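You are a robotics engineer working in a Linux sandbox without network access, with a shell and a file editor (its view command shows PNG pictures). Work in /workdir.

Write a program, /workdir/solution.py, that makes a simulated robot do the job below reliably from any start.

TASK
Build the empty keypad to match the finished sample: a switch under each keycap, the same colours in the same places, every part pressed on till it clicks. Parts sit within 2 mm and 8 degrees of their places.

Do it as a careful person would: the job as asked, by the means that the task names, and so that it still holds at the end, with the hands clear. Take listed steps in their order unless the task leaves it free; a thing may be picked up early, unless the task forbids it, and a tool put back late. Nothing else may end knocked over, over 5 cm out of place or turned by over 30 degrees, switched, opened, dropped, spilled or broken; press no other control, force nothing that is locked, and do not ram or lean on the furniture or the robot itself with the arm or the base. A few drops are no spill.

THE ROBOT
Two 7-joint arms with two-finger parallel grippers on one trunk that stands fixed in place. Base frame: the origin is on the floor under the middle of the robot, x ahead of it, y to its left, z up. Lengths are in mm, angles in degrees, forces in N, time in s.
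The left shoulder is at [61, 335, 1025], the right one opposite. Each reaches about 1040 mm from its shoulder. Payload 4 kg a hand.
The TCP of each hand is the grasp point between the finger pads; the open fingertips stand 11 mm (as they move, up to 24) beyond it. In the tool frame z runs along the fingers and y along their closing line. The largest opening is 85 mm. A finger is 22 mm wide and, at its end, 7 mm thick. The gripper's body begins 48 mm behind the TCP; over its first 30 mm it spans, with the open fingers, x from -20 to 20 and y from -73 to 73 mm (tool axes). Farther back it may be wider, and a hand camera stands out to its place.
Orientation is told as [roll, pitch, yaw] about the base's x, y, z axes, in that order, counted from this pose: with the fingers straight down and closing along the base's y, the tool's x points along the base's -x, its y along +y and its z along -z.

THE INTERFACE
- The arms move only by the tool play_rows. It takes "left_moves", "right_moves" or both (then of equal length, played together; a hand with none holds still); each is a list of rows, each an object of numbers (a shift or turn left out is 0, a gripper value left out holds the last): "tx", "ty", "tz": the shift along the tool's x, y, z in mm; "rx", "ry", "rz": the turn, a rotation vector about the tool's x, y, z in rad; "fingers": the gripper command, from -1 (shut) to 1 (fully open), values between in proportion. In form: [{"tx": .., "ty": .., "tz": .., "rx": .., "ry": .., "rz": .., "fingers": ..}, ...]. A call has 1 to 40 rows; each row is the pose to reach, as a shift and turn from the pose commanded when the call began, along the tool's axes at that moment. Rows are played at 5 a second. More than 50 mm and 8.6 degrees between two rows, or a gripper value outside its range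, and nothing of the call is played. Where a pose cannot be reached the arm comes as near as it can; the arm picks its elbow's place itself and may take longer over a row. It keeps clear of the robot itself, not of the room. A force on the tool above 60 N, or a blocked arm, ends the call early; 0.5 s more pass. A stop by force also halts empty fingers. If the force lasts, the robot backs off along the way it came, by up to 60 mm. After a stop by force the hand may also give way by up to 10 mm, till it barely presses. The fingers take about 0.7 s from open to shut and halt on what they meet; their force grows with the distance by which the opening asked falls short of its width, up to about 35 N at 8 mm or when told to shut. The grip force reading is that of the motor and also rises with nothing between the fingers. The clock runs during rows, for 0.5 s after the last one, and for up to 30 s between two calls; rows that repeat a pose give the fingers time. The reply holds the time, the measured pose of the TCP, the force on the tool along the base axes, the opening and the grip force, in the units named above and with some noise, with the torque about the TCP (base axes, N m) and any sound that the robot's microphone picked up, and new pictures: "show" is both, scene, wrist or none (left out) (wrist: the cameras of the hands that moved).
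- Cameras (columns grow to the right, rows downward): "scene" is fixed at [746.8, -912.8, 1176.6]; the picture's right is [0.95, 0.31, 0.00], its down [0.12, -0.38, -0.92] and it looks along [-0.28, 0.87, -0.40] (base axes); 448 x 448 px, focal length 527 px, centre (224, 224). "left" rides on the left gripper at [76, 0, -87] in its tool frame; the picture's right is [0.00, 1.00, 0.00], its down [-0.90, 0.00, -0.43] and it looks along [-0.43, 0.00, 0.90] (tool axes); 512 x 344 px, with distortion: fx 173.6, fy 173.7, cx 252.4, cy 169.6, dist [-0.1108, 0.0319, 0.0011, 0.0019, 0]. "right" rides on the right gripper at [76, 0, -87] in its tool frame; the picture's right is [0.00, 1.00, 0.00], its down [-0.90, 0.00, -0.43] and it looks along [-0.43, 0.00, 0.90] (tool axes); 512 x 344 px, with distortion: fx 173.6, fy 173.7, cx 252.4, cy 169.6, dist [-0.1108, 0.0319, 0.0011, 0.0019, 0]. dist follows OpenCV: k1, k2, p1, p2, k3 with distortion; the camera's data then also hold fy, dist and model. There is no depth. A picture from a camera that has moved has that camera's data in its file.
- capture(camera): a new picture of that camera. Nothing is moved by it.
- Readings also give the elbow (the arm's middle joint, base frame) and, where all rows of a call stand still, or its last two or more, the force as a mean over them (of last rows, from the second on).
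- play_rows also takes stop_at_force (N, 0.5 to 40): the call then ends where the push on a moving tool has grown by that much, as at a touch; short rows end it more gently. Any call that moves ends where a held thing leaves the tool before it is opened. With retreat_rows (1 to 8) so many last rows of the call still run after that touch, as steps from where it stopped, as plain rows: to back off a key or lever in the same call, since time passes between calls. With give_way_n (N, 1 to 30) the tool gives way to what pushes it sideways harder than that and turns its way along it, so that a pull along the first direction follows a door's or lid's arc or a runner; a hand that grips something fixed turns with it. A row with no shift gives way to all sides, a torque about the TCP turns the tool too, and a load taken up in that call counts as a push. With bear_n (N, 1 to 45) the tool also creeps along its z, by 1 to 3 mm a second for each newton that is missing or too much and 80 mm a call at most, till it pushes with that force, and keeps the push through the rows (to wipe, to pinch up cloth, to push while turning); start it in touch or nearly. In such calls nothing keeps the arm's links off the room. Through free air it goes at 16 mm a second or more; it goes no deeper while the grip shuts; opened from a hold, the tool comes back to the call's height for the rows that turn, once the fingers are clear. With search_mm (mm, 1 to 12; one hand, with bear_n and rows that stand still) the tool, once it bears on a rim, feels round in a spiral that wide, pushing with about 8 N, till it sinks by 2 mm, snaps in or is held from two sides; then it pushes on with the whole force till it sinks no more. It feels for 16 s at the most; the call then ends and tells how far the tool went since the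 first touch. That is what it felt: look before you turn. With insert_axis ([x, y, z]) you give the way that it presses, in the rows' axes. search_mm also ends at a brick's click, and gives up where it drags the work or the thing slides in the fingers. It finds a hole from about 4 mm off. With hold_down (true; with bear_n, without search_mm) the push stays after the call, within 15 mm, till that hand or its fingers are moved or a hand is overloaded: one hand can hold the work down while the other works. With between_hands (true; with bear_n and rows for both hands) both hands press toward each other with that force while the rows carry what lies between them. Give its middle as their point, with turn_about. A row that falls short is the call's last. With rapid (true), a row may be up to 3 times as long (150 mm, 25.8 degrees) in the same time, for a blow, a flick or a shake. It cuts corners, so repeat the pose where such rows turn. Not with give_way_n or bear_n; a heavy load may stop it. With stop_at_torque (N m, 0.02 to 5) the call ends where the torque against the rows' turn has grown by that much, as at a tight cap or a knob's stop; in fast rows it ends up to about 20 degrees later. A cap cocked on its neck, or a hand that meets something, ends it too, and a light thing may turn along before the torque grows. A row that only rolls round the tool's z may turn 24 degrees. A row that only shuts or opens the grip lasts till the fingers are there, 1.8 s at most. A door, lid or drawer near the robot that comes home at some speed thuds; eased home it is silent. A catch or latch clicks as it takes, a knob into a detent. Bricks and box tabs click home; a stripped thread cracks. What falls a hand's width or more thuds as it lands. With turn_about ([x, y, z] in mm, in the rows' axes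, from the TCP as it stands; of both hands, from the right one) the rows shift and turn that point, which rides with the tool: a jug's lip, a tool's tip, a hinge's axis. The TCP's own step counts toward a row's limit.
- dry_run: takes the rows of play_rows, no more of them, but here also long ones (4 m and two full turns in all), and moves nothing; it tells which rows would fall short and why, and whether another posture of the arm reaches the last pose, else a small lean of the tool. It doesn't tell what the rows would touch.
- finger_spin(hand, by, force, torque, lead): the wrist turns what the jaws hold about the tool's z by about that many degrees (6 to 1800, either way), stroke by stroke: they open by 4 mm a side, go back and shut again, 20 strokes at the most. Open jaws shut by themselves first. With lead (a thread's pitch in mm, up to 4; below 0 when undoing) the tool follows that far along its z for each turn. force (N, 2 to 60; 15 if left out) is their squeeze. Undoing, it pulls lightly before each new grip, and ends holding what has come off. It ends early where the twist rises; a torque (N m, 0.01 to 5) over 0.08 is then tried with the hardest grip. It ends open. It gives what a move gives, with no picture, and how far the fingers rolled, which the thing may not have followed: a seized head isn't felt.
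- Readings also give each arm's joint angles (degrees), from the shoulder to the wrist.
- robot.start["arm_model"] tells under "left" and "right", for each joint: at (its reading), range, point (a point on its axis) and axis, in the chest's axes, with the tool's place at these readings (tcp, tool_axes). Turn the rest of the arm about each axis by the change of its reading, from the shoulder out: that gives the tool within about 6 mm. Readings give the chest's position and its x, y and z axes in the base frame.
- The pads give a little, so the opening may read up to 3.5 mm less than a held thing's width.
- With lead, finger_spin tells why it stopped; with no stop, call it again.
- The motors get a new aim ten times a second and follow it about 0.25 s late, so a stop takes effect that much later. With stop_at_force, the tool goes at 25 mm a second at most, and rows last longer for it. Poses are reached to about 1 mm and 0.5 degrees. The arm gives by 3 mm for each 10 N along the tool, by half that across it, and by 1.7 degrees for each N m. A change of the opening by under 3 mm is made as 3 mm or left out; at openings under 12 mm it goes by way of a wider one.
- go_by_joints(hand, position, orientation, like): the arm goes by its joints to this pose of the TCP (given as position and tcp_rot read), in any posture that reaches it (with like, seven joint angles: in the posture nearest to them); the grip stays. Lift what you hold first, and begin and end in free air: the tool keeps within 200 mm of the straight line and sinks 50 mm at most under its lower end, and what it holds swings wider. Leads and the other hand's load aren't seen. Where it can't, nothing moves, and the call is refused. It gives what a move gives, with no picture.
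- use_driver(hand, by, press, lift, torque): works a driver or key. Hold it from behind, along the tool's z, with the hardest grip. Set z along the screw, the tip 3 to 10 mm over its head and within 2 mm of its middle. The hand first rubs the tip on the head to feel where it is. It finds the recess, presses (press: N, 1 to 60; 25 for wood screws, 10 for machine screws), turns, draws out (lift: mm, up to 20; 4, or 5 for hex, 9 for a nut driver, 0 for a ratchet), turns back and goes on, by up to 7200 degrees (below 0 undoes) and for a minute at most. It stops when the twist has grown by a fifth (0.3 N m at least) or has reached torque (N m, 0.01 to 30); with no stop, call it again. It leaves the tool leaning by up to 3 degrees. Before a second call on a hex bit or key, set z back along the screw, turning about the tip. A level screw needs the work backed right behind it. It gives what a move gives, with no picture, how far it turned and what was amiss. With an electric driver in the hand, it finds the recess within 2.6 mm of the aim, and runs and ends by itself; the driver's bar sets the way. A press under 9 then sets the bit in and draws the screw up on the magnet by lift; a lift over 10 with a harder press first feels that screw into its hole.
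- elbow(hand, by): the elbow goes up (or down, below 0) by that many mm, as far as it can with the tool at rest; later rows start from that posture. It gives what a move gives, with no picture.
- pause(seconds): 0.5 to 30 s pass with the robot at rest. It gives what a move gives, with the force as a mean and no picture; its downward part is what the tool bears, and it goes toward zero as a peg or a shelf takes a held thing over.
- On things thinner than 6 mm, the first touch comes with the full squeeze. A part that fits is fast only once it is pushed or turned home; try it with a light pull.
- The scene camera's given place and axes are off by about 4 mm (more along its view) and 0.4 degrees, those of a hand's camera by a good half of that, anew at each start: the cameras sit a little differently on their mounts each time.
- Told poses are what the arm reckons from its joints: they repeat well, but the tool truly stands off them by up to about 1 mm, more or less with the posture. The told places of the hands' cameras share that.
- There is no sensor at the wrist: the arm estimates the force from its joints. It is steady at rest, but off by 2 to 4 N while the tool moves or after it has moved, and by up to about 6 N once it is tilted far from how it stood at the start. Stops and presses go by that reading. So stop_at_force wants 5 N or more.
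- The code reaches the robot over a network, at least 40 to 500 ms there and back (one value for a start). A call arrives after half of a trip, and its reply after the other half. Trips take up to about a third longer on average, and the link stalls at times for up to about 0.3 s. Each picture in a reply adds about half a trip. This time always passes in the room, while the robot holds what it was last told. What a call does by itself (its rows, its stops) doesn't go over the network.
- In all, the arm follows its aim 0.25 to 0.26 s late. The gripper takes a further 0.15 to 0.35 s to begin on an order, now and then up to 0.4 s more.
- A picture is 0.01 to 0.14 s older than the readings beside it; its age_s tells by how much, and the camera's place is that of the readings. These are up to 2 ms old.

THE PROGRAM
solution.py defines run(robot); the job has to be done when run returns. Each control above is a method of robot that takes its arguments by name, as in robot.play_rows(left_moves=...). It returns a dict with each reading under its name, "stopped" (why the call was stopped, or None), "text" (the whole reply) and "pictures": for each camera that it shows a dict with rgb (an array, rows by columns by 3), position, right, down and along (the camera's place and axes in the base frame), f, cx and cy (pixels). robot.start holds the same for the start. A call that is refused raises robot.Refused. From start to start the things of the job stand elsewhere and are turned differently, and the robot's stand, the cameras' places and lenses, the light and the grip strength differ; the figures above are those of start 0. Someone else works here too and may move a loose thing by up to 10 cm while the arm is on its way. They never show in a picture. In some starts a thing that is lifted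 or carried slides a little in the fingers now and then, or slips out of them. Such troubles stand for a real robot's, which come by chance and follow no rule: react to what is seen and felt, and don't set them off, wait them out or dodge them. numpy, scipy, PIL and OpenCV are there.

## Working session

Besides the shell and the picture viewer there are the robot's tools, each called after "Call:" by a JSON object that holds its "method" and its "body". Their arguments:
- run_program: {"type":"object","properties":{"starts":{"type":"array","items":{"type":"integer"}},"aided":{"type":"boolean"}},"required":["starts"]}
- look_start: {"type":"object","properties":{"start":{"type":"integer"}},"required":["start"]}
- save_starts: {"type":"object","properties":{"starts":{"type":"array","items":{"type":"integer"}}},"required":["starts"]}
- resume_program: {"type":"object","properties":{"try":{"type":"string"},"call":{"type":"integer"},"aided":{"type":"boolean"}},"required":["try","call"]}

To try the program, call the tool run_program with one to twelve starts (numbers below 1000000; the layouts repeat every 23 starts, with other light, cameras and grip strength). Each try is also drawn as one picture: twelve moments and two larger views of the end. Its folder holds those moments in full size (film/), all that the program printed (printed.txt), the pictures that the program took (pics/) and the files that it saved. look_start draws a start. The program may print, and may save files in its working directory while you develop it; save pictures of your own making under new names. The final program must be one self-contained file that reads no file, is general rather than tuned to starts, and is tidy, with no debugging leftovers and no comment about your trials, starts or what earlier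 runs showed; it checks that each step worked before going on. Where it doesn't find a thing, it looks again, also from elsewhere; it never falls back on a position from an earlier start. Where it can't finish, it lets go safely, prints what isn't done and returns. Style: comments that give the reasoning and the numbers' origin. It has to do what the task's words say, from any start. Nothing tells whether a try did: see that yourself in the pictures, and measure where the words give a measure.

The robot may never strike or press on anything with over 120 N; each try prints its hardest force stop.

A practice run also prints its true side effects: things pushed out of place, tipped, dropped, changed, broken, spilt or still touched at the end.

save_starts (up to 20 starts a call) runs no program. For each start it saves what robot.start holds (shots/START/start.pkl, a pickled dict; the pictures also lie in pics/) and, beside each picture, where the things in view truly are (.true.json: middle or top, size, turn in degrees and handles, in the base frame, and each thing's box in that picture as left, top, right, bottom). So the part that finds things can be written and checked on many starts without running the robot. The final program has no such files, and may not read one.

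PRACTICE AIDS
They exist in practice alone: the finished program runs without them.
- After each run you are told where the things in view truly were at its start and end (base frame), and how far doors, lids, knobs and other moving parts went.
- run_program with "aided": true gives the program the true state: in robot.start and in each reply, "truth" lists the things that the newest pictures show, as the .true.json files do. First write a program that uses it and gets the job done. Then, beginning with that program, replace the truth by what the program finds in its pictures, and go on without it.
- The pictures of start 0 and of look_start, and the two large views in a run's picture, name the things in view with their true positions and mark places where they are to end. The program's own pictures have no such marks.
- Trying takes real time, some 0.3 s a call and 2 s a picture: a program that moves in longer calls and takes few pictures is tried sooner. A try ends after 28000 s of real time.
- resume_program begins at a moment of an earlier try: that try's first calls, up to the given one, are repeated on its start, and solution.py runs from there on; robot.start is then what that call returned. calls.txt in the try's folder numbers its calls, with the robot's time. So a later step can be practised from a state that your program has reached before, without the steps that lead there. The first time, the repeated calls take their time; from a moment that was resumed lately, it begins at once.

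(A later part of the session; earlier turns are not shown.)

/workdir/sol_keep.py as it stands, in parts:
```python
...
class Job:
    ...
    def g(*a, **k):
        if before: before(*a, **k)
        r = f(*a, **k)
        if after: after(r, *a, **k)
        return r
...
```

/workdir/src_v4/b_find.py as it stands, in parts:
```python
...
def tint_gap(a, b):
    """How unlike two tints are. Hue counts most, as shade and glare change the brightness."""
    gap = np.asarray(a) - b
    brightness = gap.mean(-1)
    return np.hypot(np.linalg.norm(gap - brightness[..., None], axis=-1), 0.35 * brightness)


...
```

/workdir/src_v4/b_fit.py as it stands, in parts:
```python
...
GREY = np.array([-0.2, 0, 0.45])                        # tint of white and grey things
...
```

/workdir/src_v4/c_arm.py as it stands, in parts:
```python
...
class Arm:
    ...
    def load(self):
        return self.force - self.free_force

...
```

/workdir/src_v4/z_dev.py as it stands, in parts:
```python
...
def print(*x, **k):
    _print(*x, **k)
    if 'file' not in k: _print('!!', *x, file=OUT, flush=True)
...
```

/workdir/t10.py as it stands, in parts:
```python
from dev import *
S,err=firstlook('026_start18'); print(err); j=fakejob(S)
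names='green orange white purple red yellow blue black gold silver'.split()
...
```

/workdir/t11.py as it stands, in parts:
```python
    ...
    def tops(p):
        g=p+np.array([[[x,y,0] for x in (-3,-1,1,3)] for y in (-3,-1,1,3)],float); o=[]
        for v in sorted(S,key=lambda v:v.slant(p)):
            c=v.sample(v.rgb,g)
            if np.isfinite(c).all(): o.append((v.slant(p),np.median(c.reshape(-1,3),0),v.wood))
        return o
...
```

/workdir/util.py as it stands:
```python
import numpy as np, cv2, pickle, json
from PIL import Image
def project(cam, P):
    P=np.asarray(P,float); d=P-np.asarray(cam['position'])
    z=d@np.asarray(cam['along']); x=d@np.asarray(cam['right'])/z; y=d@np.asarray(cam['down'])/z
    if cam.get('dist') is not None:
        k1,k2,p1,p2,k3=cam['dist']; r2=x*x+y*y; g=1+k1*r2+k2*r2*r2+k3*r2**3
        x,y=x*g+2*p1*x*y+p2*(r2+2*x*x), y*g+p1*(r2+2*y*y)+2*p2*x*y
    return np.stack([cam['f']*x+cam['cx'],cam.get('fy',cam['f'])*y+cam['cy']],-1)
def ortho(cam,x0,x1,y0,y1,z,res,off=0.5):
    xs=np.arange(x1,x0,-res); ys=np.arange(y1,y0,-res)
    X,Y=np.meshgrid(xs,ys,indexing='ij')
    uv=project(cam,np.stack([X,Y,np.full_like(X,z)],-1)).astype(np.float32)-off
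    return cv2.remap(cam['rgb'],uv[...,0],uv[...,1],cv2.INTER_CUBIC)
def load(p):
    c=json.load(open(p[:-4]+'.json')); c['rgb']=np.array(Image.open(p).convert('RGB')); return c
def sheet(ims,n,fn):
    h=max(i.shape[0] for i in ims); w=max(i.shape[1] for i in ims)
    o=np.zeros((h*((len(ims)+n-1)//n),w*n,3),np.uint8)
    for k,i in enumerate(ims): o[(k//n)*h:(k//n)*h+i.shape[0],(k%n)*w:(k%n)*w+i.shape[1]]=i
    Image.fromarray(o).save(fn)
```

```bash
cd /workdir && cat > t12.py <<'E'
from dev import *
R=pickle.load(open('c1.pkl','rb'))+pickle.load(open('c2.pkl','rb'))
for r in R:
    if r['run']=='026_start18':
        for p in r['parts']:
            if p['place'] in (1,5): p['place']=6-p['place']
def T(tops,lim=50): return np.array([np.log(c+12)-w for s,c,w in tops if s<lim] or [np.log(tops[0][1]+12)-tops[0][2]])
def chroma(t): g=t-GREY; return np.linalg.norm(g-g.mean(-1,keepdims=True),axis=-1)
stat={'median':lambda t:np.median(t,0),'darkest':lambda t:t[t.sum(1).argmin()],'min':lambda t:t.min(0),'dark2':lambda t:t[t.sum(1).argsort()[:2]].mean(0),'q25':lambda t:np.quantile(t,0.25,0),'vivid':lambda t:t[chroma(t).argmax()]}
def margins(gap):
    o=[];w=[];km=[]
    for r in R:
        for kind,pl,dst in (('cap',range(8),o),('knob',(8,9),km)):
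            P=[p for p in r['parts'] if p['kind']==kind]; pl=list(pl)
            G=np.array([[gap(p,r,k) for k in pl] for p in P]); a=[pl.index(p['place']) for p in P]
            base=sum(G[i,k] for i,k in enumerate(a)); m=[]
            for i,k in enumerate(a):
                H=G.copy(); H[i,k]=9; x,c=linear_sum_assignment(H); m.append(H[x,c].sum()-base)
            dst.append(min(m)); w.append(max(G[i,k] for i,k in enumerate(a)))
    return 'caps %s med %.2f knobs %.2f worstgap %.2f'%(np.sort(o)[:5].round(2),np.median(o),min(km),max(w))
if __name__=='__main__':
    print('now',margins(lambda p,r,k:tint_gap(p['tint'],r['wanted'][k])))
    for n,f in stat.items():
        print(n,'tops',margins(lambda p,r,k:tint_gap(f(T(p['tops'])),f(T(r['places'][k])))))
        print(n,'fit3',margins(lambda p,r,k:tint_gap(f(np.array([x[1] for x in p['fits'][:3]])),f(T(r['places'][k])))))
    print('pairs',margins(lambda p,r,k:tint_gap(T(p['tops'])[:,None],T(r['places'][k])).min()))
    def hue(t):
        lin=(np.exp(t+np.log([200,170,120]))-12).clip(1)**2.2/np.array([200,170,120])**2.2/np.exp(GREY*2.2); lin=lin/lin.max()
        return lin
E
OMP_NUM_THREADS=1 timeout 300 python3 t12.py
```

```text
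now caps [-0.01  0.17  0.2   0.21  0.27] med 0.34 knobs 0.85 worstgap 0.49
median tops caps [0.02 0.15 0.17 0.25 0.25] med 0.36 knobs 0.69 worstgap 0.53
median fit3 caps [-0.02  0.17  0.2   0.21  0.26] med 0.34 knobs 0.87 worstgap 0.49
darkest tops caps [0.2  0.25 0.36 0.36 0.37] med 0.47 knobs 1.33 worstgap 0.34
darkest fit3 caps [0.24 0.24 0.27 0.3  0.33] med 0.46 knobs 1.24 worstgap 0.33
min tops caps [0.2  0.25 0.33 0.38 0.38] med 0.49 knobs 1.33 worstgap 0.34
min fit3 caps [0.24 0.24 0.27 0.3  0.33] med 0.45 knobs 1.24 worstgap 0.33
dark2 tops caps [0.18 0.26 0.32 0.32 0.37] med 0.45 knobs 0.83 worstgap 0.41
dark2 fit3 caps [0.26 0.26 0.28 0.31 0.32] med 0.42 knobs 0.82 worstgap 0.40
q25 tops caps [0.1  0.22 0.27 0.27 0.32] med 0.42 knobs 1.10 worstgap 0.34
q25 fit3 caps [0.25 0.28 0.29 0.3  0.3 ] med 0.42 knobs 1.10 worstgap 0.29
vivid tops caps [0.19 0.2  0.28 0.31 0.33] med 0.42 knobs 1.12 worstgap 0.36
vivid fit3 caps [0.22 0.23 0.24 0.24 0.3 ] med 0.41 knobs 1.19 worstgap 0.36
pairs caps [0.17 0.23 0.27 0.29 0.31] med 0.39 knobs 0.14 worstgap 0.28
```

```bash
cd /workdir; ls; wc -l src/*; cat src/d_job.py
```

```text
__pycache__
brief.sh
c1.pkl
c2.pkl
dev.py
e1.py
e2.py
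e3.py
e4.py
ed.py
fit0.py
g.npy
k1.pkl
k2.pkl
lib0.py
lint.py
main.py
mk.sh
mount.pkl
o1.txt
o2.txt
pics
runs
shots
sol_keep.py
solution.py
src
src_v1
src_v2
src_v3
src_v4
start0
t1.py
t10.py
t11.py
t12.py
t2.py
t3.py
t4.py
t5.py
t6.py
t7.py
t8.py
t9.py
t_a.py
t_b.py
t_cls.py
t_dim.py
t_f.py
t_h.py
t_i.py
t_k.py
t_kin.py
t_m.py
t_mask.py
t_mos.py
t_pad.py
t_pad2.py
t_s.py
util.py
v
x_drop.py
x_right.py
x_sw.py
x_tip.py
  156 src/a_geom.py
  326 src/b_find.py
  212 src/b_fit.py
  167 src/c_arm.py
  506 src/d_job.py
   71 src/z_dev.py
 1438 total


# ---------------------------------------------------------------------------- the job

# With the fingers straight down the keypad is out of reach. At this lean it isn't, the fingers
# pass on both sides of a row of keys, and the camera looks straight down on the nib.
LEAN = 45
LEANS = (60, 45, 30, 15, 0, -15, -30)           # beyond these the body or the camera nears the bench
ROUNDS, PATIENCE = 40, 5    # looks at the bench: in all, and in a row without getting hold of a part
GRASPS = 90                 # in all: five for each part

# Per kind, in mm: its width as the fingers read it and the nib's height over its foot; over the plate:
# the foot's height on first touch when the aim is off, the height under which it has entered,
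# and the height of the face that is pressed.
WIDTH = {"switch": 15.4, "cap": 17.6, "knob": 20.8}
GRIP = {"switch": 6.5, "cap": 2.2, "knob": 5.0}
RIM = {"switch": 0.0, "cap": 10.5, "knob": 15.0}
ENTERED = {"switch": -3.2, "cap": 8.9, "knob": 8.0}
FACE = {"switch": 7.0, "cap": 18.0, "knob": 19.0}

# Width and height over the plate of what stands at a place, for keeping the fingers clear of it.
BULK = {"switch": (15, 10.5), "cap": (16, 18), "knob": (20, 19), "shaft": (6, 15)}

# Offsets of the aim for one try after another; the lead-ins catch a part from about 1 mm off.
NUDGES = [(0, 0), (0, 0), (0.8, 0), (-0.8, 0), (0, 0.8), (0, -0.8),
          (1.3, 1.3), (-1.3, -1.3), (1.3, -1.3), (-1.3, 1.3)]


def nib_for(part, azimuth, lean):
    """Where the nib goes to grip a part; the more upright the fingers, the farther behind its middle.

    With the fingers leaning back, the pads' other corner is the lowest. A tipped part is gripped so
    that it reaches as low as the pads once it is turned: let fall from 5 mm, it topples again."""
    height = (2.5 if part.tilt else GRIP[part.kind]) + 22 * np.sin(np.radians(max(0, -lean)))
    behind = 5.5 if part.tilt else 11 * (1 - min(lean, LEAN) / LEAN)
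    return part.foot + height * UP - behind * heading(azimuth)


def righting(part, azimuth, lean):
    """For a part gripped like this: the lean that brings it nearest to upright, and the tilt then left."""
    upright = lean + (part.tilt if abs(wrap(azimuth - part.yaw)) < 90 else -part.tilt)
    return min(((other, wrap(upright - other)) for other in LEANS), key=lambda way: abs(way[1]))


def gripper_points(width):
    """Points all over the gripper, from the nib, in the tool frame."""
    blocks = gripper_blocks(width)
    for count in (3, 6, 10):                    # fill in between the corners along y, x and z
        share = np.linspace(0, 1, count)[:, None, None, None]
        blocks = np.concatenate(blocks[:, ::2] + share * (blocks[:, 1::2] - blocks[:, ::2]))
    return blocks[:, 0] - NIB


def square(width):
    return np.array([[-width, -width], [width, width]]) / 2


class Held:
    """A part in the fingers, as it was gripped."""

    def __init__(self, arm, part):
        self.arm, self.part = arm, part
        self.hang = arm.nib[2] - part.foot[2]   # from the nib down to the foot
        self.middle = arm.axes.T @ (part.foot + MIDDLE[part.kind] * UP - arm.nib)
        self.righted = righting(part, arm.azimuth, arm.lean)


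class Job:
    def __init__(self, robot):
        self.robot = robot
        self.arms = [Arm(robot, "left"), Arm(robot, "right")]
        self.sample = self.pad = None           # the keypads' poses
        self.wanted = None                      # the tint at each place of the sample
        self.first = None                       # the first look: tour, views, keypads' poses, parts' outlines
        self.room = None                        # see room_map
        self.parts = []
        self.built = [None] * len(PLACES)       # the last part that clicked in at each place
        self.held = None
        self.grasps = 0
        self.failed = []                        # grips: (hand, foot, azimuth, lean)
        self.misses = [0] * len(PLACES)
        self.refused = []                       # (place, tint): went on there, but wouldn't click

    def needed(self, kind):
        """The places that still lack a part of this kind."""
        places = range(len(KEYS), len(PLACES)) if kind == "knob" else range(len(KEYS))
        return [k for k in places if self.built[k] not in (kind, "cap")]

    def missing(self):
        return [f"the {kind} at place {k + 1}" for kind in SOLIDS for k in self.needed(kind)]

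    # ------------------------------------------------------------------------ looking

    def use(self, arm):
        for other in self.arms:
            if other is not arm:
                other.rest()

    def picture_bench(self, tour):
        """Each hand's views of its half of the bench; three tours look from slightly different places."""
        dx, dy, z = [(0, 0, 85), (-25, 55, 100), (15, -45, 75)][tour % 3]
        views = {}
        for arm in self.arms:
            self.use(arm)
            views[arm.hand] = []
            for x, y in ((510, 400), (510, 230), (510, 60), (665, 60), (665, 230), (665, 400)):
                arm.travel([x + dx, (y + dy) * arm.side], 0, 15, width=85, z=TABLE + z)
                views[arm.hand].append(arm.look())
        return views

    def survey(self, tour):
        """Find the keypads and the loose parts anew."""
        by_hand = self.picture_bench(tour)
        views = sum(by_hand.values(), [])
        if self.first is None:
            rough = find_keypads(views, self.built)
            if rough is None:
                raise Setback("the two keypads are not to be seen")
            self.calibrate(by_hand, rough[1])
            last = [rough[0], self.pad]
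        else:
            last = [self.sample, self.pad]
        guesses = list(zip(*filter(None, [find_keypads(views, self.built, last), last])))
        sample = confirm_pad(views, guesses[0], FINISHED, SAMPLE_Z)
        pad = confirm_pad(views, guesses[1], self.built, PLATE_Z)
        if sample is None or pad is None:
            raise Setback("the keypads' keys are not seen well enough")
        self.sample, self.pad = sample, pad
        if self.first is None:
            colours = bench_map(views, SAMPLE_TOP)
            self.wanted = [tint_at(colours, place) for place in on_pad(sample, PLACES)]
        tints = bench_map(views, TABLE + 11)
        found = find_parts(views, spots(tints, sample, pad), list(filter(self.needed, SOLIDS)), self.room)
        self.parts = [part for kind in SOLIDS for part in self.match([p for p in found if p.kind == kind], kind)]
        if self.first is None:
            self.first = (tour, views, (sample, pad), [part.outline() for part in self.parts])
            self.room = room_map(tints, self.parts)

    def match(self, parts, kind):
        """Those of the parts that the open places need. Matching all at once settles near colours."""
        places = self.needed(kind)
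        if kind == "switch":
            for part in parts:
                part.places = places
            return parts[:len(places)]
        gaps = np.array([tint_gap(part.tint, self.wanted[place]) + part.misfit / 4
                         + sum(k == place and tint_gap(part.tint, tint) < 0.1 for k, tint in self.refused) / 5
                         for part in parts for place in places]).reshape(len(parts), len(places))
        for i, j in zip(*linear_sum_assignment(np.minimum(gaps, 0.8))):
            if gaps[i, j] < 0.8:
                parts[i].places = [places[j]]
        return [part for part in parts if part.places]

    def seek_stray(self):
        """Where a part lies that has fallen on or against something; None if none is seen.

        There its shape is hard to fit, but it shows when the first pictures are taken again."""
        tour, first_views, first_poses, vacated = self.first
        views = sum(self.picture_bench(tour).values(), [])
        known = vacated + [part.outline() for part in self.parts]
        for kind, site in zip(self.built, on_pad(self.pad, PLACES)):
            for fitted in ("switch", "cap") if kind == "cap" else filter(None, [kind]):
                known.append(Part(fitted, site + SEAT[fitted] * UP, self.pad[2]).outline())
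        poses = (self.sample, self.pad)
        changes = [change(then, now, zip(first_poses, poses), known) for then, now in zip(first_views, views)]
        return find_stray(views, changes, poses)

    def calibrate(self, views, pad):
        """Add views of the empty keypad from other sides, which tell a camera's error from its place."""
        more = {hand: list(own) for hand, own in views.items()}
        for arm in self.arms[::-1]:
            self.use(arm)
            for azimuth, lean in ((arm.side * 45, 30), (0, 45), (-arm.side * 90, 45)):
                nib = np.r_[pad[:2], TABLE + 75] - 60 * heading(azimuth)
                for step in range(40):
                    if arm.reaches(nib, azimuth, lean):
                        arm.travel(nib, azimuth, lean, z=nib[2])
                        more[arm.hand].append(arm.look())
                        break
                    nib[:2] += 0.02 * (arm.shoulder - nib)[:2]
        found = calibrate(more, pad)
        if found is None:
            raise Setback("the empty keypad's sockets are not seen well enough")
        self.pad = found[0]
        for arm in self.arms:
            arm.mount_error = found[1][arm.hand]

    # ------------------------------------------------------------------------ planning

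    def keypad_boxes(self):
        """The keypads and all that stands on them, as boxes: (corners, pose, height of the top)."""
        boxes = [(PLATE, self.pad, PLATE_Z), (CARD, self.sample, TABLE + 7), (PLATE, self.sample, SAMPLE_Z + 1)]
        on_keypad = self.built[:len(KEYS)] + [kind or "shaft" for kind in self.built[len(KEYS):]]
        for pose, z, kinds in ((self.pad, PLATE_Z, on_keypad), (self.sample, SAMPLE_Z + 1, FINISHED)):
            boxes += [(square(BULK[kind][0]), np.r_[site[:2], pose[2]], z + BULK[kind][1])
                      for kind, site in zip(kinds, on_pad(pose, PLACES)) if kind]
        return boxes

    def clearance(self, nib, azimuth, lean, width, part):
        """The gripper's least distance from the keypads and the parts other than this one."""
        points = nib + gripper_points(width) @ leaning(azimuth, lean).T
        boxes = [(square(20), np.r_[other.foot[:2], other.yaw], TABLE + 18)
                 for other in self.parts if np.linalg.norm(other.foot - part.foot) > 8] + self.keypad_boxes()
        low = points[points[:, 2] < max(nib[2], SAMPLE_TOP) + 12]
        gap = min((np.maximum(beyond(box, pose, low[:, :2]), low[:, 2] - top).min()
                   for box, pose, top in boxes if beyond(box, pose, nib[:2]) < 80), default=80)
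        # Other people's things stand at the back of the bench, so the hand keeps to the front.
        return gap, max(0, points[:, 0].max() - self.pad[0] - 80)

    def handling(self, part, arm, nib, azimuth, lean):
        """The cost of having the fingers round a part in this way, and their opening."""
        if not (arm.reaches(nib, azimuth, lean) and arm.reaches(np.r_[nib[:2], TRAVEL_Z], azimuth, lean)):
            return np.inf, 0
        failures = sum(hand == arm.hand and np.linalg.norm(at - part.foot) < 15
                       and abs(turned - azimuth) + abs(leant - lean) < 10 for hand, at, turned, leant in self.failed)
        cost, options = 60 * failures + abs(azimuth + 50 * arm.side) / 10, []
        for opening, narrow in ((WIDTH[part.kind] + 12, 0), (WIDTH[part.kind] + 6, 3)):
            gap, intrusion = self.clearance(nib, azimuth, lean, opening, part)
            options.append((cost + narrow + 100 * max(0, 2.5 - gap) + 2 * max(0, 8 - gap) + 10 * intrusion, opening))
            if gap > 2.5:
                break
        return min(options)

    def grips(self, part, arms, leans):
        """Ways to pick a part up, the best first: (cost, arm, azimuth, lean, opening)."""
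        ways = []
        step = 180 if part.tilt % 180 else 15 if part.kind == "knob" else 90       # from face to face
        for azimuth in wrap(part.yaw + np.arange(0, 360, step)):
            for lean in leans:
                # A tipped part falls upright from 30 degrees; one on its head needs two turns.
                unturned = abs(righting(part, azimuth, lean)[1]) - 90 * (part.tilt > 120)
                awkward = abs(lean - LEAN) / 10 + max(0, unturned) / 5 + max(0, unturned - 30) * 2
                for arm in arms:
                    cost, opening = self.handling(part, arm, nib_for(part, azimuth, lean), azimuth, lean)
                    if cost < np.inf:
                        ways.append((cost + awkward, arm, azimuth, lean, opening))
        return sorted(ways, key=lambda way: way[0])

    def approach(self, arm, place):
        """The hand comes along the rows: its azimuth less the keypad's yaw; None if it doesn't reach."""
        site = on_pad(self.pad, PLACES[place])
        return next((quarter for quarter in (-90 * arm.side, 90 * arm.side)
                     if all(arm.reaches(site + z * UP, wrap(self.pad[2] + quarter), LEAN) for z in (0, 45))), None)

    def free_spots(self, near, room):
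        """Bare places on the bench, no farther back than the keypad; the nearest first."""
        grid = MAP_GRID[::8, ::8][self.room[::8, ::8] > room - 10]
        free = (grid[:, 0] < self.pad[0] + 40) & (np.abs(grid[:, 1]) < 330)
        free &= (beyond(PLATE, self.pad, grid) > room - 10) & (beyond(CARD, self.sample, grid) > room - 10)
        for part in self.parts:
            free &= np.linalg.norm(grid - part.foot[:2], axis=1) > room
        return [np.r_[spot, TABLE] for spot in sorted(grid[free], key=lambda spot: np.linalg.norm(spot - near[:2]))]

    def pairs(self, kind):
        """Which loose part of this kind may go to which place now."""
        return [(part, place) for part in self.parts if part.kind == kind for place in part.places
                if self.built[place] == ("switch" if kind == "cap" else None)]

    def next_step(self):
        """Fit one part, or bring one within reach. Knobs go on before the caps hide the switches,
        which are the best landmarks."""
        pairs = next(filter(None, map(self.pairs, ("switch", "knob", "cap"))), None)
        if pairs is None:
            raise Setback("the parts still needed are not to be seen")
        ways = {part: [] if part.tilt else self.grips(part, self.arms, [LEAN]) for part in dict(pairs)}
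        able = {place: [arm for arm in self.arms if self.approach(arm, place) is not None] for part, place in pairs}
        # Places that only one arm reaches get the first choice of parts; changing arms takes time.
        direct = [(way[0] + 30 * way[1].resting + 50 * len(able[place]) + part.misfit * 50 + place, part, place, way)
                  for part, place in pairs for way in ways[part] if way[1] in able[place] and way[0] < 50]
        if direct:
            part, place, way = min(direct, key=lambda choice: choice[0])[1:]
            self.pick(part, way)
            self.install(place)
            return
        relays = [(way[0], part, place, way) for part, place in pairs if able[place]
                  for way in self.grips(part, self.arms, LEANS)[:1]]
        cost, part, place, way = min(relays, key=lambda choice: choice[0], default=(np.inf, *pairs[0], None))
        if cost > 200 and able[place]:          # it can't be gripped squarely without risk
            self.retrieve(part.foot, cost - 100)
        if way is None:
            raise Setback("the parts or places left are out of reach")
        self.pick(part, way)
        self.put_down(able[place])
        if part.tilt:
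            raise Setback(f"a tipped {part.kind} has been turned, and may have fallen either way")

    # ------------------------------------------------------------------------ handling

    def pick(self, part, way):
        """Look at the part from close by and lift it."""
        arm, azimuth, lean, opening = way[1:]
        self.use(arm)
        self.failed.append((arm.hand, part.foot, azimuth, lean))       # struck off again when it works
        arm.travel(nib_for(part, azimuth, lean), azimuth, lean, width=45)
        seen = fit_part([arm.look()], part.kind, part.tilt, part.foot)
        # Glare and the other hand's camera make one cap's tint differ by up to 0.45.
        if (seen is None or seen.misfit > max(part.misfit + 0.15, 0.38)
                or (part.kind == "cap" and tint_gap(seen.tint, part.tint) > 0.6)):
            raise Setback(f"a {part.kind} is no longer where it was")
        if part.tilt % 180 or part.kind != "knob":
            swing = wrap(seen.yaw - part.yaw, 180 if part.tilt % 180 else 90)
            part.yaw, azimuth = part.yaw + swing, azimuth + swing
        part.foot = seen.foot
        self.grasp(part, arm, azimuth, opening, tolerance=1.3)
        self.parts.remove(part)
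        self.failed.pop()
        arm.rise()

    def grasp(self, part, arm, azimuth, opening, tolerance):
        nib = nib_for(part, azimuth, arm.lean)
        arm.move(nib + 22 * UP, azimuth, width=opening, step=15)
        arm.move(nib, step=5, stop_at_force=8)
        arm.fingers(0)
        if abs(arm.width - WIDTH[part.kind]) > tolerance:
            raise Setback(f"the fingers shut to {arm.width:.1f} mm on a {part.kind}")
        self.held = Held(arm, part)
        self.grasps += 1

    def retrieve(self, middle, most=700):
        """Lift a stray part into the open. It is gripped like the largest part, a knob,
        as low as the fingers can shut without touching a keypad."""
        lifts = np.r_[middle[:2], max(TABLE - 2, middle[2] - 18)] + np.outer(range(0, 20, 2), UP)
        aside = [foot + offset for foot in lifts for offset in ring(14, 0, 6)]      # its place may be 7 mm out
        for foot in [*lifts, *aside]:
            stray = Part("knob", foot)
            for cost, arm, azimuth, lean, opening in self.grips(stray, self.arms, LEANS[:4]):
                nib = nib_for(stray, azimuth, lean)
                if cost < most and all(self.clearance(nib, azimuth, lean, width, stray)[0] > 0.7
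                                       for width in (opening, 16, 2)):
                    self.use(arm)
                    self.failed.append((arm.hand, stray.foot, azimuth, lean))
                    arm.travel(nib, azimuth, lean, width=opening, z=max(TRAVEL_Z, nib[2] + 25))
                    self.grasp(stray, arm, azimuth, opening, tolerance=12)
                    arm.move(arm.nib + 15 * UP, step=5)
                    self.put_down(self.arms)
                    raise Setback("a stray part has been put in the open")

    def check_grip(self):
        if self.held.arm.width < 8:             # no part is thinner than 11 mm
            raise Setback(f"the {self.held.part.kind} slipped")

    def landing(self, takers):
        """Where the held part goes down, if possible so that it can be taken again: it then, nib, azimuth, opening."""
        arm, part = self.held.arm, self.held.part
        lean, left = self.held.righted
        tilt = min(TILTS[part.kind], key=lambda tilt: abs(tilt - abs(left)))
        safe = []
        for spot in self.free_spots((arm.nib + np.r_[self.pad[0] - 120, self.pad[1], TABLE]) / 2, 45):
            for azimuth in arm.side * np.array([-60, -90, -30, 0, 30, 60, 90]):
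                landed = Part(part.kind, spot, azimuth + 180 * (left < 0), tilt, part.tint, places=part.places)
                nib = spot + MIDDLE[part.kind] * UP - leaning(azimuth, lean) @ self.held.middle
                cost, opening = self.handling(landed, arm, nib, azimuth, lean)
                if cost < 20:
                    safe.append((landed, nib, azimuth, opening))
                    onward = self.grips(landed, *((self.arms, LEANS) if tilt else (takers, [LEAN])))
                    if onward and onward[0][0] < 25:
                        return safe[-1]
        if not safe:
            raise Setback("there is no room to put a part down")
        return safe[0]

    def put_down(self, takers):
        """Put the held part on a bare spot, as upright as the hand can turn it, for one of these arms."""
        arm, lean = self.held.arm, self.held.righted[0]
        landed, nib, azimuth, opening = self.landing(takers)
        self.failed.append((arm.hand, landed.foot, azimuth, lean))
        arm.travel(nib, azimuth, lean)
        arm.move([*nib[:2], TABLE + 24], step=15)
        arm.touch_down(28)
        self.check_grip()
        arm.fingers(opening)
        self.held = None
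        self.failed.pop()
        self.parts.append(landed)
        arm.rise()

    def sight_held(self, site, azimuth):
        """From the nib to the held part's foot, seen against bare wood with the hand turned as it will fit it."""
        arm, part = self.held.arm, self.held.part
        for spot in self.free_spots(site, 36):
            if arm.reaches(np.r_[spot[:2], TRAVEL_Z], azimuth, LEAN):
                arm.travel(spot, azimuth, LEAN)
                view = arm.look()
                self.check_grip()
                return fit_held(view, part.kind, arm.nib - self.held.hang * UP, turn(azimuth))[0] - arm.nib
        raise Setback("there is no bare spot to look at a held part")

    def sight_place(self, arm, place, azimuth):
        """Where a place is now: the keypad is loose. The picture is taken from just behind it,
        so that it shares the errors of the camera and the arm with that of the held part."""
        site = on_pad(self.pad, PLACES[place])
        for behind in (26, 60):
            arm.travel(site - behind * heading(azimuth), azimuth, LEAN)
            pose, agreed, others = locate_pad(arm.look(), self.pad, self.built, near=site)
            if len(agreed) >= 2 and len(others) <= len(agreed) / 3:
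                self.pad = pose
                return on_pad(pose, PLACES[place])
        raise Setback("the keypad is not where it was")

    def install(self, place):
        arm, part, hang = self.held.arm, self.held.part, self.held.hang
        kind, clicks, quarter = part.kind, arm.clicks, self.approach(arm, place)
        to_foot = self.sight_held(on_pad(self.pad, PLACES[place]), wrap(self.pad[2] + quarter))
        site = self.sight_place(arm, place, arm.azimuth)
        over = site + [*NUDGES[self.misses[place] % len(NUDGES)], RIM[kind] + 4] - to_foot
        arm.move([*over[:2], arm.nib[2]], wrap(self.pad[2] + quarter))
        arm.move(over, step=10)
        arm.settle(over)
        arm.touch_down(RIM[kind] - SEAT[kind] + 12)
        self.check_grip()

        def foot():
            return arm.nib[2] - hang - PLATE_Z

        for force in (5, 8, 8, 11, 14):         # a light push and a wiggle ease it down the lead-in
            if foot() > SEAT[kind] + 2.3 - (kind == "cap") and arm.clicks == clicks:
                arm.bear(force, wiggle=1.5)
        entered = foot() < ENTERED[kind]
        for force in (14, 20, 26):
            if entered and foot() > SEAT[kind] - 1.5 and arm.clicks == clicks:     # lower: it slides in the grip
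                arm.bear(force)
        arm.unload()
        if not entered and arm.clicks == clicks:
            # It missed, or has shifted in the fingers; a new grip sets both right.
            self.misses[place] += 1
            self.put_down([arm])
            return
        arm.fingers(WIDTH[kind] + 7)
        self.held = None
        if arm.clicks == clicks:
            self.press_home(arm, site + FACE[kind] * UP)
        if arm.clicks == clicks:
            self.refused.append((place, part.tint))
            self.take_off(arm, part, site)
            raise Setback(f"a {kind} went on but would not click")
        self.built[place] = kind
        arm.move([*arm.nib[:2], TRAVEL_Z], width=WIDTH[kind] + 7, step=15)

    def press_home(self, arm, face):
        """Press from above: the grip passes on only 15 to 25 N, and a click may take 45."""
        clicks = arm.clicks
        arm.move([*arm.nib[:2], face[2] + 12], step=8)
        arm.fingers(7)                          # the fingertips straddle a switch's stem
        arm.move(face + 8 * UP)
        arm.touch_down(14)
        for force in (18, 28, 36, 44, 51, 51):
            if arm.clicks == clicks:
                arm.bear(force)
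        arm.unload()

    def take_off(self, arm, part, site):
        part.foot, part.yaw = site + SEAT[part.kind] * UP, arm.azimuth
        arm.move([*site[:2], PLATE_Z + 28], step=8)
        arm.fingers(WIDTH[part.kind] + 8)
        arm.move(nib_for(part, arm.azimuth, LEAN) + UP, step=5, stop_at_force=8)
        arm.fingers(0)
        self.held = Held(arm, part)

    def recover(self):
        """After a setback: nothing in the hands, and both clear of the bench."""
        if self.held:
            self.held.arm.fingers(0)
            if self.held.arm.width > 2:
                self.put_down(self.arms)
        self.held = None
        for arm in self.arms:
            if arm.nib[2] < TRAVEL_Z - 3 and arm.width > 5:
                arm.fingers(arm.width + 4)
            arm.rise()

    def build(self, tour):
        self.recover()
        self.survey(tour)
        if len(self.parts) < len(self.missing()) and tour > self.first[0]:
            middle = self.seek_stray()
            if middle is not None:
                self.retrieve(middle)
        while self.missing() and self.grasps < GRASPS:
            self.next_step()

    def withdraw(self):
        self.recover()
        for arm in self.arms:
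            arm.rest()


def worked(robot, action, *arguments):
    try:
        action(*arguments)
    except (Setback, robot.Refused) as setback:
        print("Setback:", setback)
        return False
    return True


def run(robot):
    job = Job(robot)
    worked(robot, job.withdraw)
    idle = 0
    for tour in range(ROUNDS):
        if job.missing() and idle < PATIENCE:
            grasps = job.grasps
            worked(robot, job.build, tour)
            idle = idle + 1 if job.grasps == grasps else 0
    any(worked(robot, job.withdraw) for attempt in range(4))
    print("Not done: " + ", ".join(job.missing()) if job.missing() else "Done: every part clicked into its place.")
```

```bash
cd /workdir; cat src/c_arm.py; cat ed.py; cat mk.sh
```

```text
# ---------------------------------------------------------------------------- the arms

TRAVEL_Z = TABLE + 62       # of the nib: a held part then clears the sample's knobs by 5 mm or more


class Setback(Exception):
    """A step didn't work out; the job goes on after a new look at the bench."""


class Arm:
    """One arm: moves given for the nib of its fingers, its readings and its camera."""

    def __init__(self, robot, hand):
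        self.robot, self.hand = robot, hand
        self.side = 1 if hand == "left" else -1
        self.mount_error = np.zeros(6)
        model = robot.start["arm_model"][hand]
        joints = np.array(model["point"])
        self.shoulder = np.array(robot.start["chest position"]) + [*joints[0, :2], joints[1, 2]]
        self.hand_length = np.linalg.norm(joints[5] - model["tcp"])
        self.rest_at = np.array([440.0, 500.0 * self.side, 960.0])      # off the bench, out of the other's way
        self.azimuth, self.lean, self.resting = 0.0, 15.0, False
        self.clicks = 0
        self.note(robot.start)

    def note(self, reply):
        self.at = np.array(reply[self.hand + "_position"], float)
        self.axes = Rotation.from_euler("xyz", reply[self.hand + "_tcp_rot"], degrees=True).as_matrix() @ FINGERS_DOWN
        self.nib = self.at + self.axes @ NIB
        # The tool's y is level in all poses used, so two angles tell how it stands.
        azimuth = np.degrees(np.arctan2(self.axes[0, 1], -self.axes[1, 1]))
        lean = np.degrees(np.arctan2(self.axes[2, 0], -self.axes[2, 2]))
        if np.hypot(azimuth - self.azimuth, lean - self.lean) > 3:      # else keep the angles asked for
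            self.azimuth, self.lean = azimuth, lean
        self.width = reply[self.hand + "_width"]
        self.force = np.array(reply[self.hand + "_contact_force"], float)
        self.stopped = reply["stopped"]
        self.clicks += any(line.startswith("heard") and ("snap" in line or "click" in line)
                           for line in reply["text"].splitlines())
        return reply

    def reaches(self, nib, azimuth, lean):
        wrist = nib - leaning(azimuth, lean) @ (NIB + [0, 0, self.hand_length]) - self.shoulder
        sideways = wrap(azimuth - np.degrees(np.arctan2(wrist[1], wrist[0])))
        # The elbow's range of 2 to 145 degrees puts the wrist 300 to 735 mm from the shoulder;
        # the wrist's ranges don't let the fingers point back at the robot.
        return 325 < np.linalg.norm(wrist) < 727 and abs(sideways) < 125 and abs(azimuth) < 140

    def play(self, rows, **options):
        return self.note(self.robot.play_rows(**{self.hand + "_moves": rows}, **options))

    def rows_to(self, nib, azimuth, lean, step):
        """Rows that take the nib along a straight line while the tool turns evenly."""
        swing = np.array([azimuth - self.azimuth, lean - self.lean])
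        count = int(max(1, np.linalg.norm(nib - self.nib) / step + 0.99, np.linalg.norm(swing) / 6 + 0.99))
        shares = np.arange(1, count + 1) / count
        if count > 2:                           # half steps at both ends start and stop it softly
            shares = np.r_[(np.arange(count) + 0.5) / count, 1]
        rows = []
        for share in shares:
            axes = leaning(*([self.azimuth, self.lean] + share * swing))
            at = self.nib + share * (nib - self.nib) - axes @ NIB
            values = np.r_[self.axes.T @ (at - self.at), np.radians(spin_of(self.axes.T @ axes))]
            rows.append(dict(zip(("tx", "ty", "tz", "rx", "ry", "rz"), values.tolist())))
        return rows

    def move(self, nib, azimuth=None, lean=None, width=None, step=30, **options):
        """Move through free air; a setback if the hand doesn't get there."""
        nib = np.asarray(nib, float)
        azimuth, lean = self.azimuth if azimuth is None else azimuth, self.lean if lean is None else lean
        rows = self.rows_to(nib, azimuth, lean, step)
        if len(rows) > 40:                      # a call takes 40 rows at most
            self.move((self.nib + nib) / 2, (self.azimuth + azimuth) / 2, (self.lean + lean) / 2, width, step)
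            return self.move(nib, azimuth, lean, width, step, **options)
        self.resting = False
        self.play(rows if width is None else [dict(row, fingers=width / 42.5 - 1) for row in rows], **options)
        askew = np.linalg.norm(spin_of(self.axes.T @ leaning(azimuth, lean)))
        if self.stopped or np.linalg.norm(self.nib - nib) > 9 or askew > 4:     # long moves end up to 6 mm off
            raise Setback(f"the {self.hand} hand didn't get to {nib.round()}: {self.stopped or 'out of reach'}")
        self.azimuth, self.lean = azimuth, lean

    def rise(self):
        if self.nib[2] < TRAVEL_Z - 3:
            self.move([*self.nib[:2], TRAVEL_Z], step=15)

    def can_move(self, nib, azimuth, lean):
        """Whether the joints allow the move from the present posture, and 50 mm down from its end."""
        rows = self.rows_to(nib, azimuth, lean, 30)
        rows = rows[::-1][::len(rows) // 39 + 1][::-1] + self.rows_to(nib - 50 * UP, azimuth, lean, 30)[-1:]
        return "fall short" not in self.robot.dry_run(**{self.hand + "_moves": rows})["text"]

    def travel(self, place, azimuth, lean, width=None, z=TRAVEL_Z):
        """Go over a place, keeping above all that stands on the bench."""
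        self.rise()
        nib = np.r_[place[:2], z]
        if not self.can_move(nib, azimuth, lean):
            # The posture drifts from move to move. It is set anew high over the bench's bare front.
            high = np.array([min(self.nib[0], 620), self.nib[1], TABLE + 140])
            self.play(self.rows_to(high, self.azimuth, self.lean, 30))
            self.take_posture([min(nib[0], 620), nib[1], high[2]], azimuth, lean)
        self.move(nib, azimuth, lean, width)

    def shift(self, *offsets, **options):
        """Rows that shift the commanded pose by these offsets in the base frame."""
        self.play([dict(zip(("tx", "ty", "tz"), (self.axes.T @ offset).tolist())) for offset in offsets], **options)

    def settle(self, nib):
        """Bring the nib exactly over a point nearby.

        The arm ignores changes of under 1 mm, so each correction rides on a short hop."""
        for attempt in range(5):
            miss = nib - self.nib
            if np.hypot(*miss[:2]) < 0.3:
                break
            miss *= 1 if attempt == 0 else 0.7
            self.shift(miss + 4 * UP, miss, miss)

    def touch_down(self, depth):
        """Go straight down until the tool touches; tells whether it did."""
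        self.free_force = self.force            # the reading's offset, while nothing is touched
        self.shift(*[-d * UP for d in np.linspace(0, depth, int(depth / 2) + 2)[1:]], stop_at_force=5)
        return bool(self.stopped)

    def load(self):
        return self.force - self.free_force

    def bear(self, force, wiggle=0.0):
        """One step towards a purely vertical push of this many N.

        The arm is a spring of about 2.7 N/mm along its length and 1.25 N/mm across, so a push
        commanded straight down would also shove the loose keypad away."""
        along = (self.nib - self.shoulder) / np.linalg.norm(self.nib - self.shoulder)
        excess = (self.load() - force * UP) * [0.6, 0.6, 1]
        offset = excess / 1.25 + (1 / 2.7 - 1 / 1.25) * (excess @ along) * along
        circle = [offset + wiggle * heading(angle) for angle in range(0, 720, 90)] if wiggle else []
        self.shift(offset, *circle, offset, offset)

    def unload(self):
        for attempt in range(5):
            self.bear(0)
            if np.abs(self.load()).max() < 3:
                break

    def fingers(self, width):
        self.play([{"fingers": width / 42.5 - 1}])

    def look(self):
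        """A picture at rest: it is up to 0.14 s older than the pose that comes with it."""
        reply = self.play([{}, {}], show="wrist")
        return View(reply["pictures"][self.hand], self.at, self.axes, self.width, self.mount_error)

    def take_posture(self, nib, azimuth, lean):
        """Swing into the working posture: elbow up, the rolling joints in the middle of their ranges."""
        axes = leaning(azimuth, lean)
        angles = Rotation.from_matrix(axes @ FINGERS_DOWN).as_euler("xyz", degrees=True)
        self.note(self.robot.go_by_joints(hand=self.hand, position=(nib - axes @ NIB).tolist(),
                                          orientation=angles.tolist(), like=[0, 25, 0, 100, 0, 45, 0]))
        self.azimuth, self.lean = azimuth, lean

    def rest(self):
        if not self.resting:
            if self.nib[2] < self.rest_at[2]:
                self.travel(self.rest_at, 0, 15, z=self.rest_at[2])
            self.take_posture(self.rest_at, 0, 15)
            self.resting = True
def sub(f,a,b,n=1):
    f='/workdir/src/'+f+'.py'
    s=open(f).read(); assert s.count(a)>=1,(f,a); assert n==0 or s.count(a)==n,(f,a,s.count(a)); open(f,'w').write(s.replace(a,b))
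def between(f,a,b,new):
    """replace from the start of a up to (not including) b"""
    f='/workdir/src/'+f+'.py'
    s=open(f).read(); assert s.count(a)==1,(a,s.count(a)); i=s.index(a); j=len(s) if b is None else s.index(b,i+1); open(f,'w').write(s[:i]+new+s[j:])
cd /workdir
if [ "$1" = final ]; then cat src/a_geom.py src/b_fit.py src/b_find.py src/c_arm.py src/d_job.py > solution.py
else cat src/a_geom.py src/b_fit.py src/b_find.py src/c_arm.py src/d_job.py src/z_dev.py $1 > solution.py; fi
python3 -m py_compile solution.py
```

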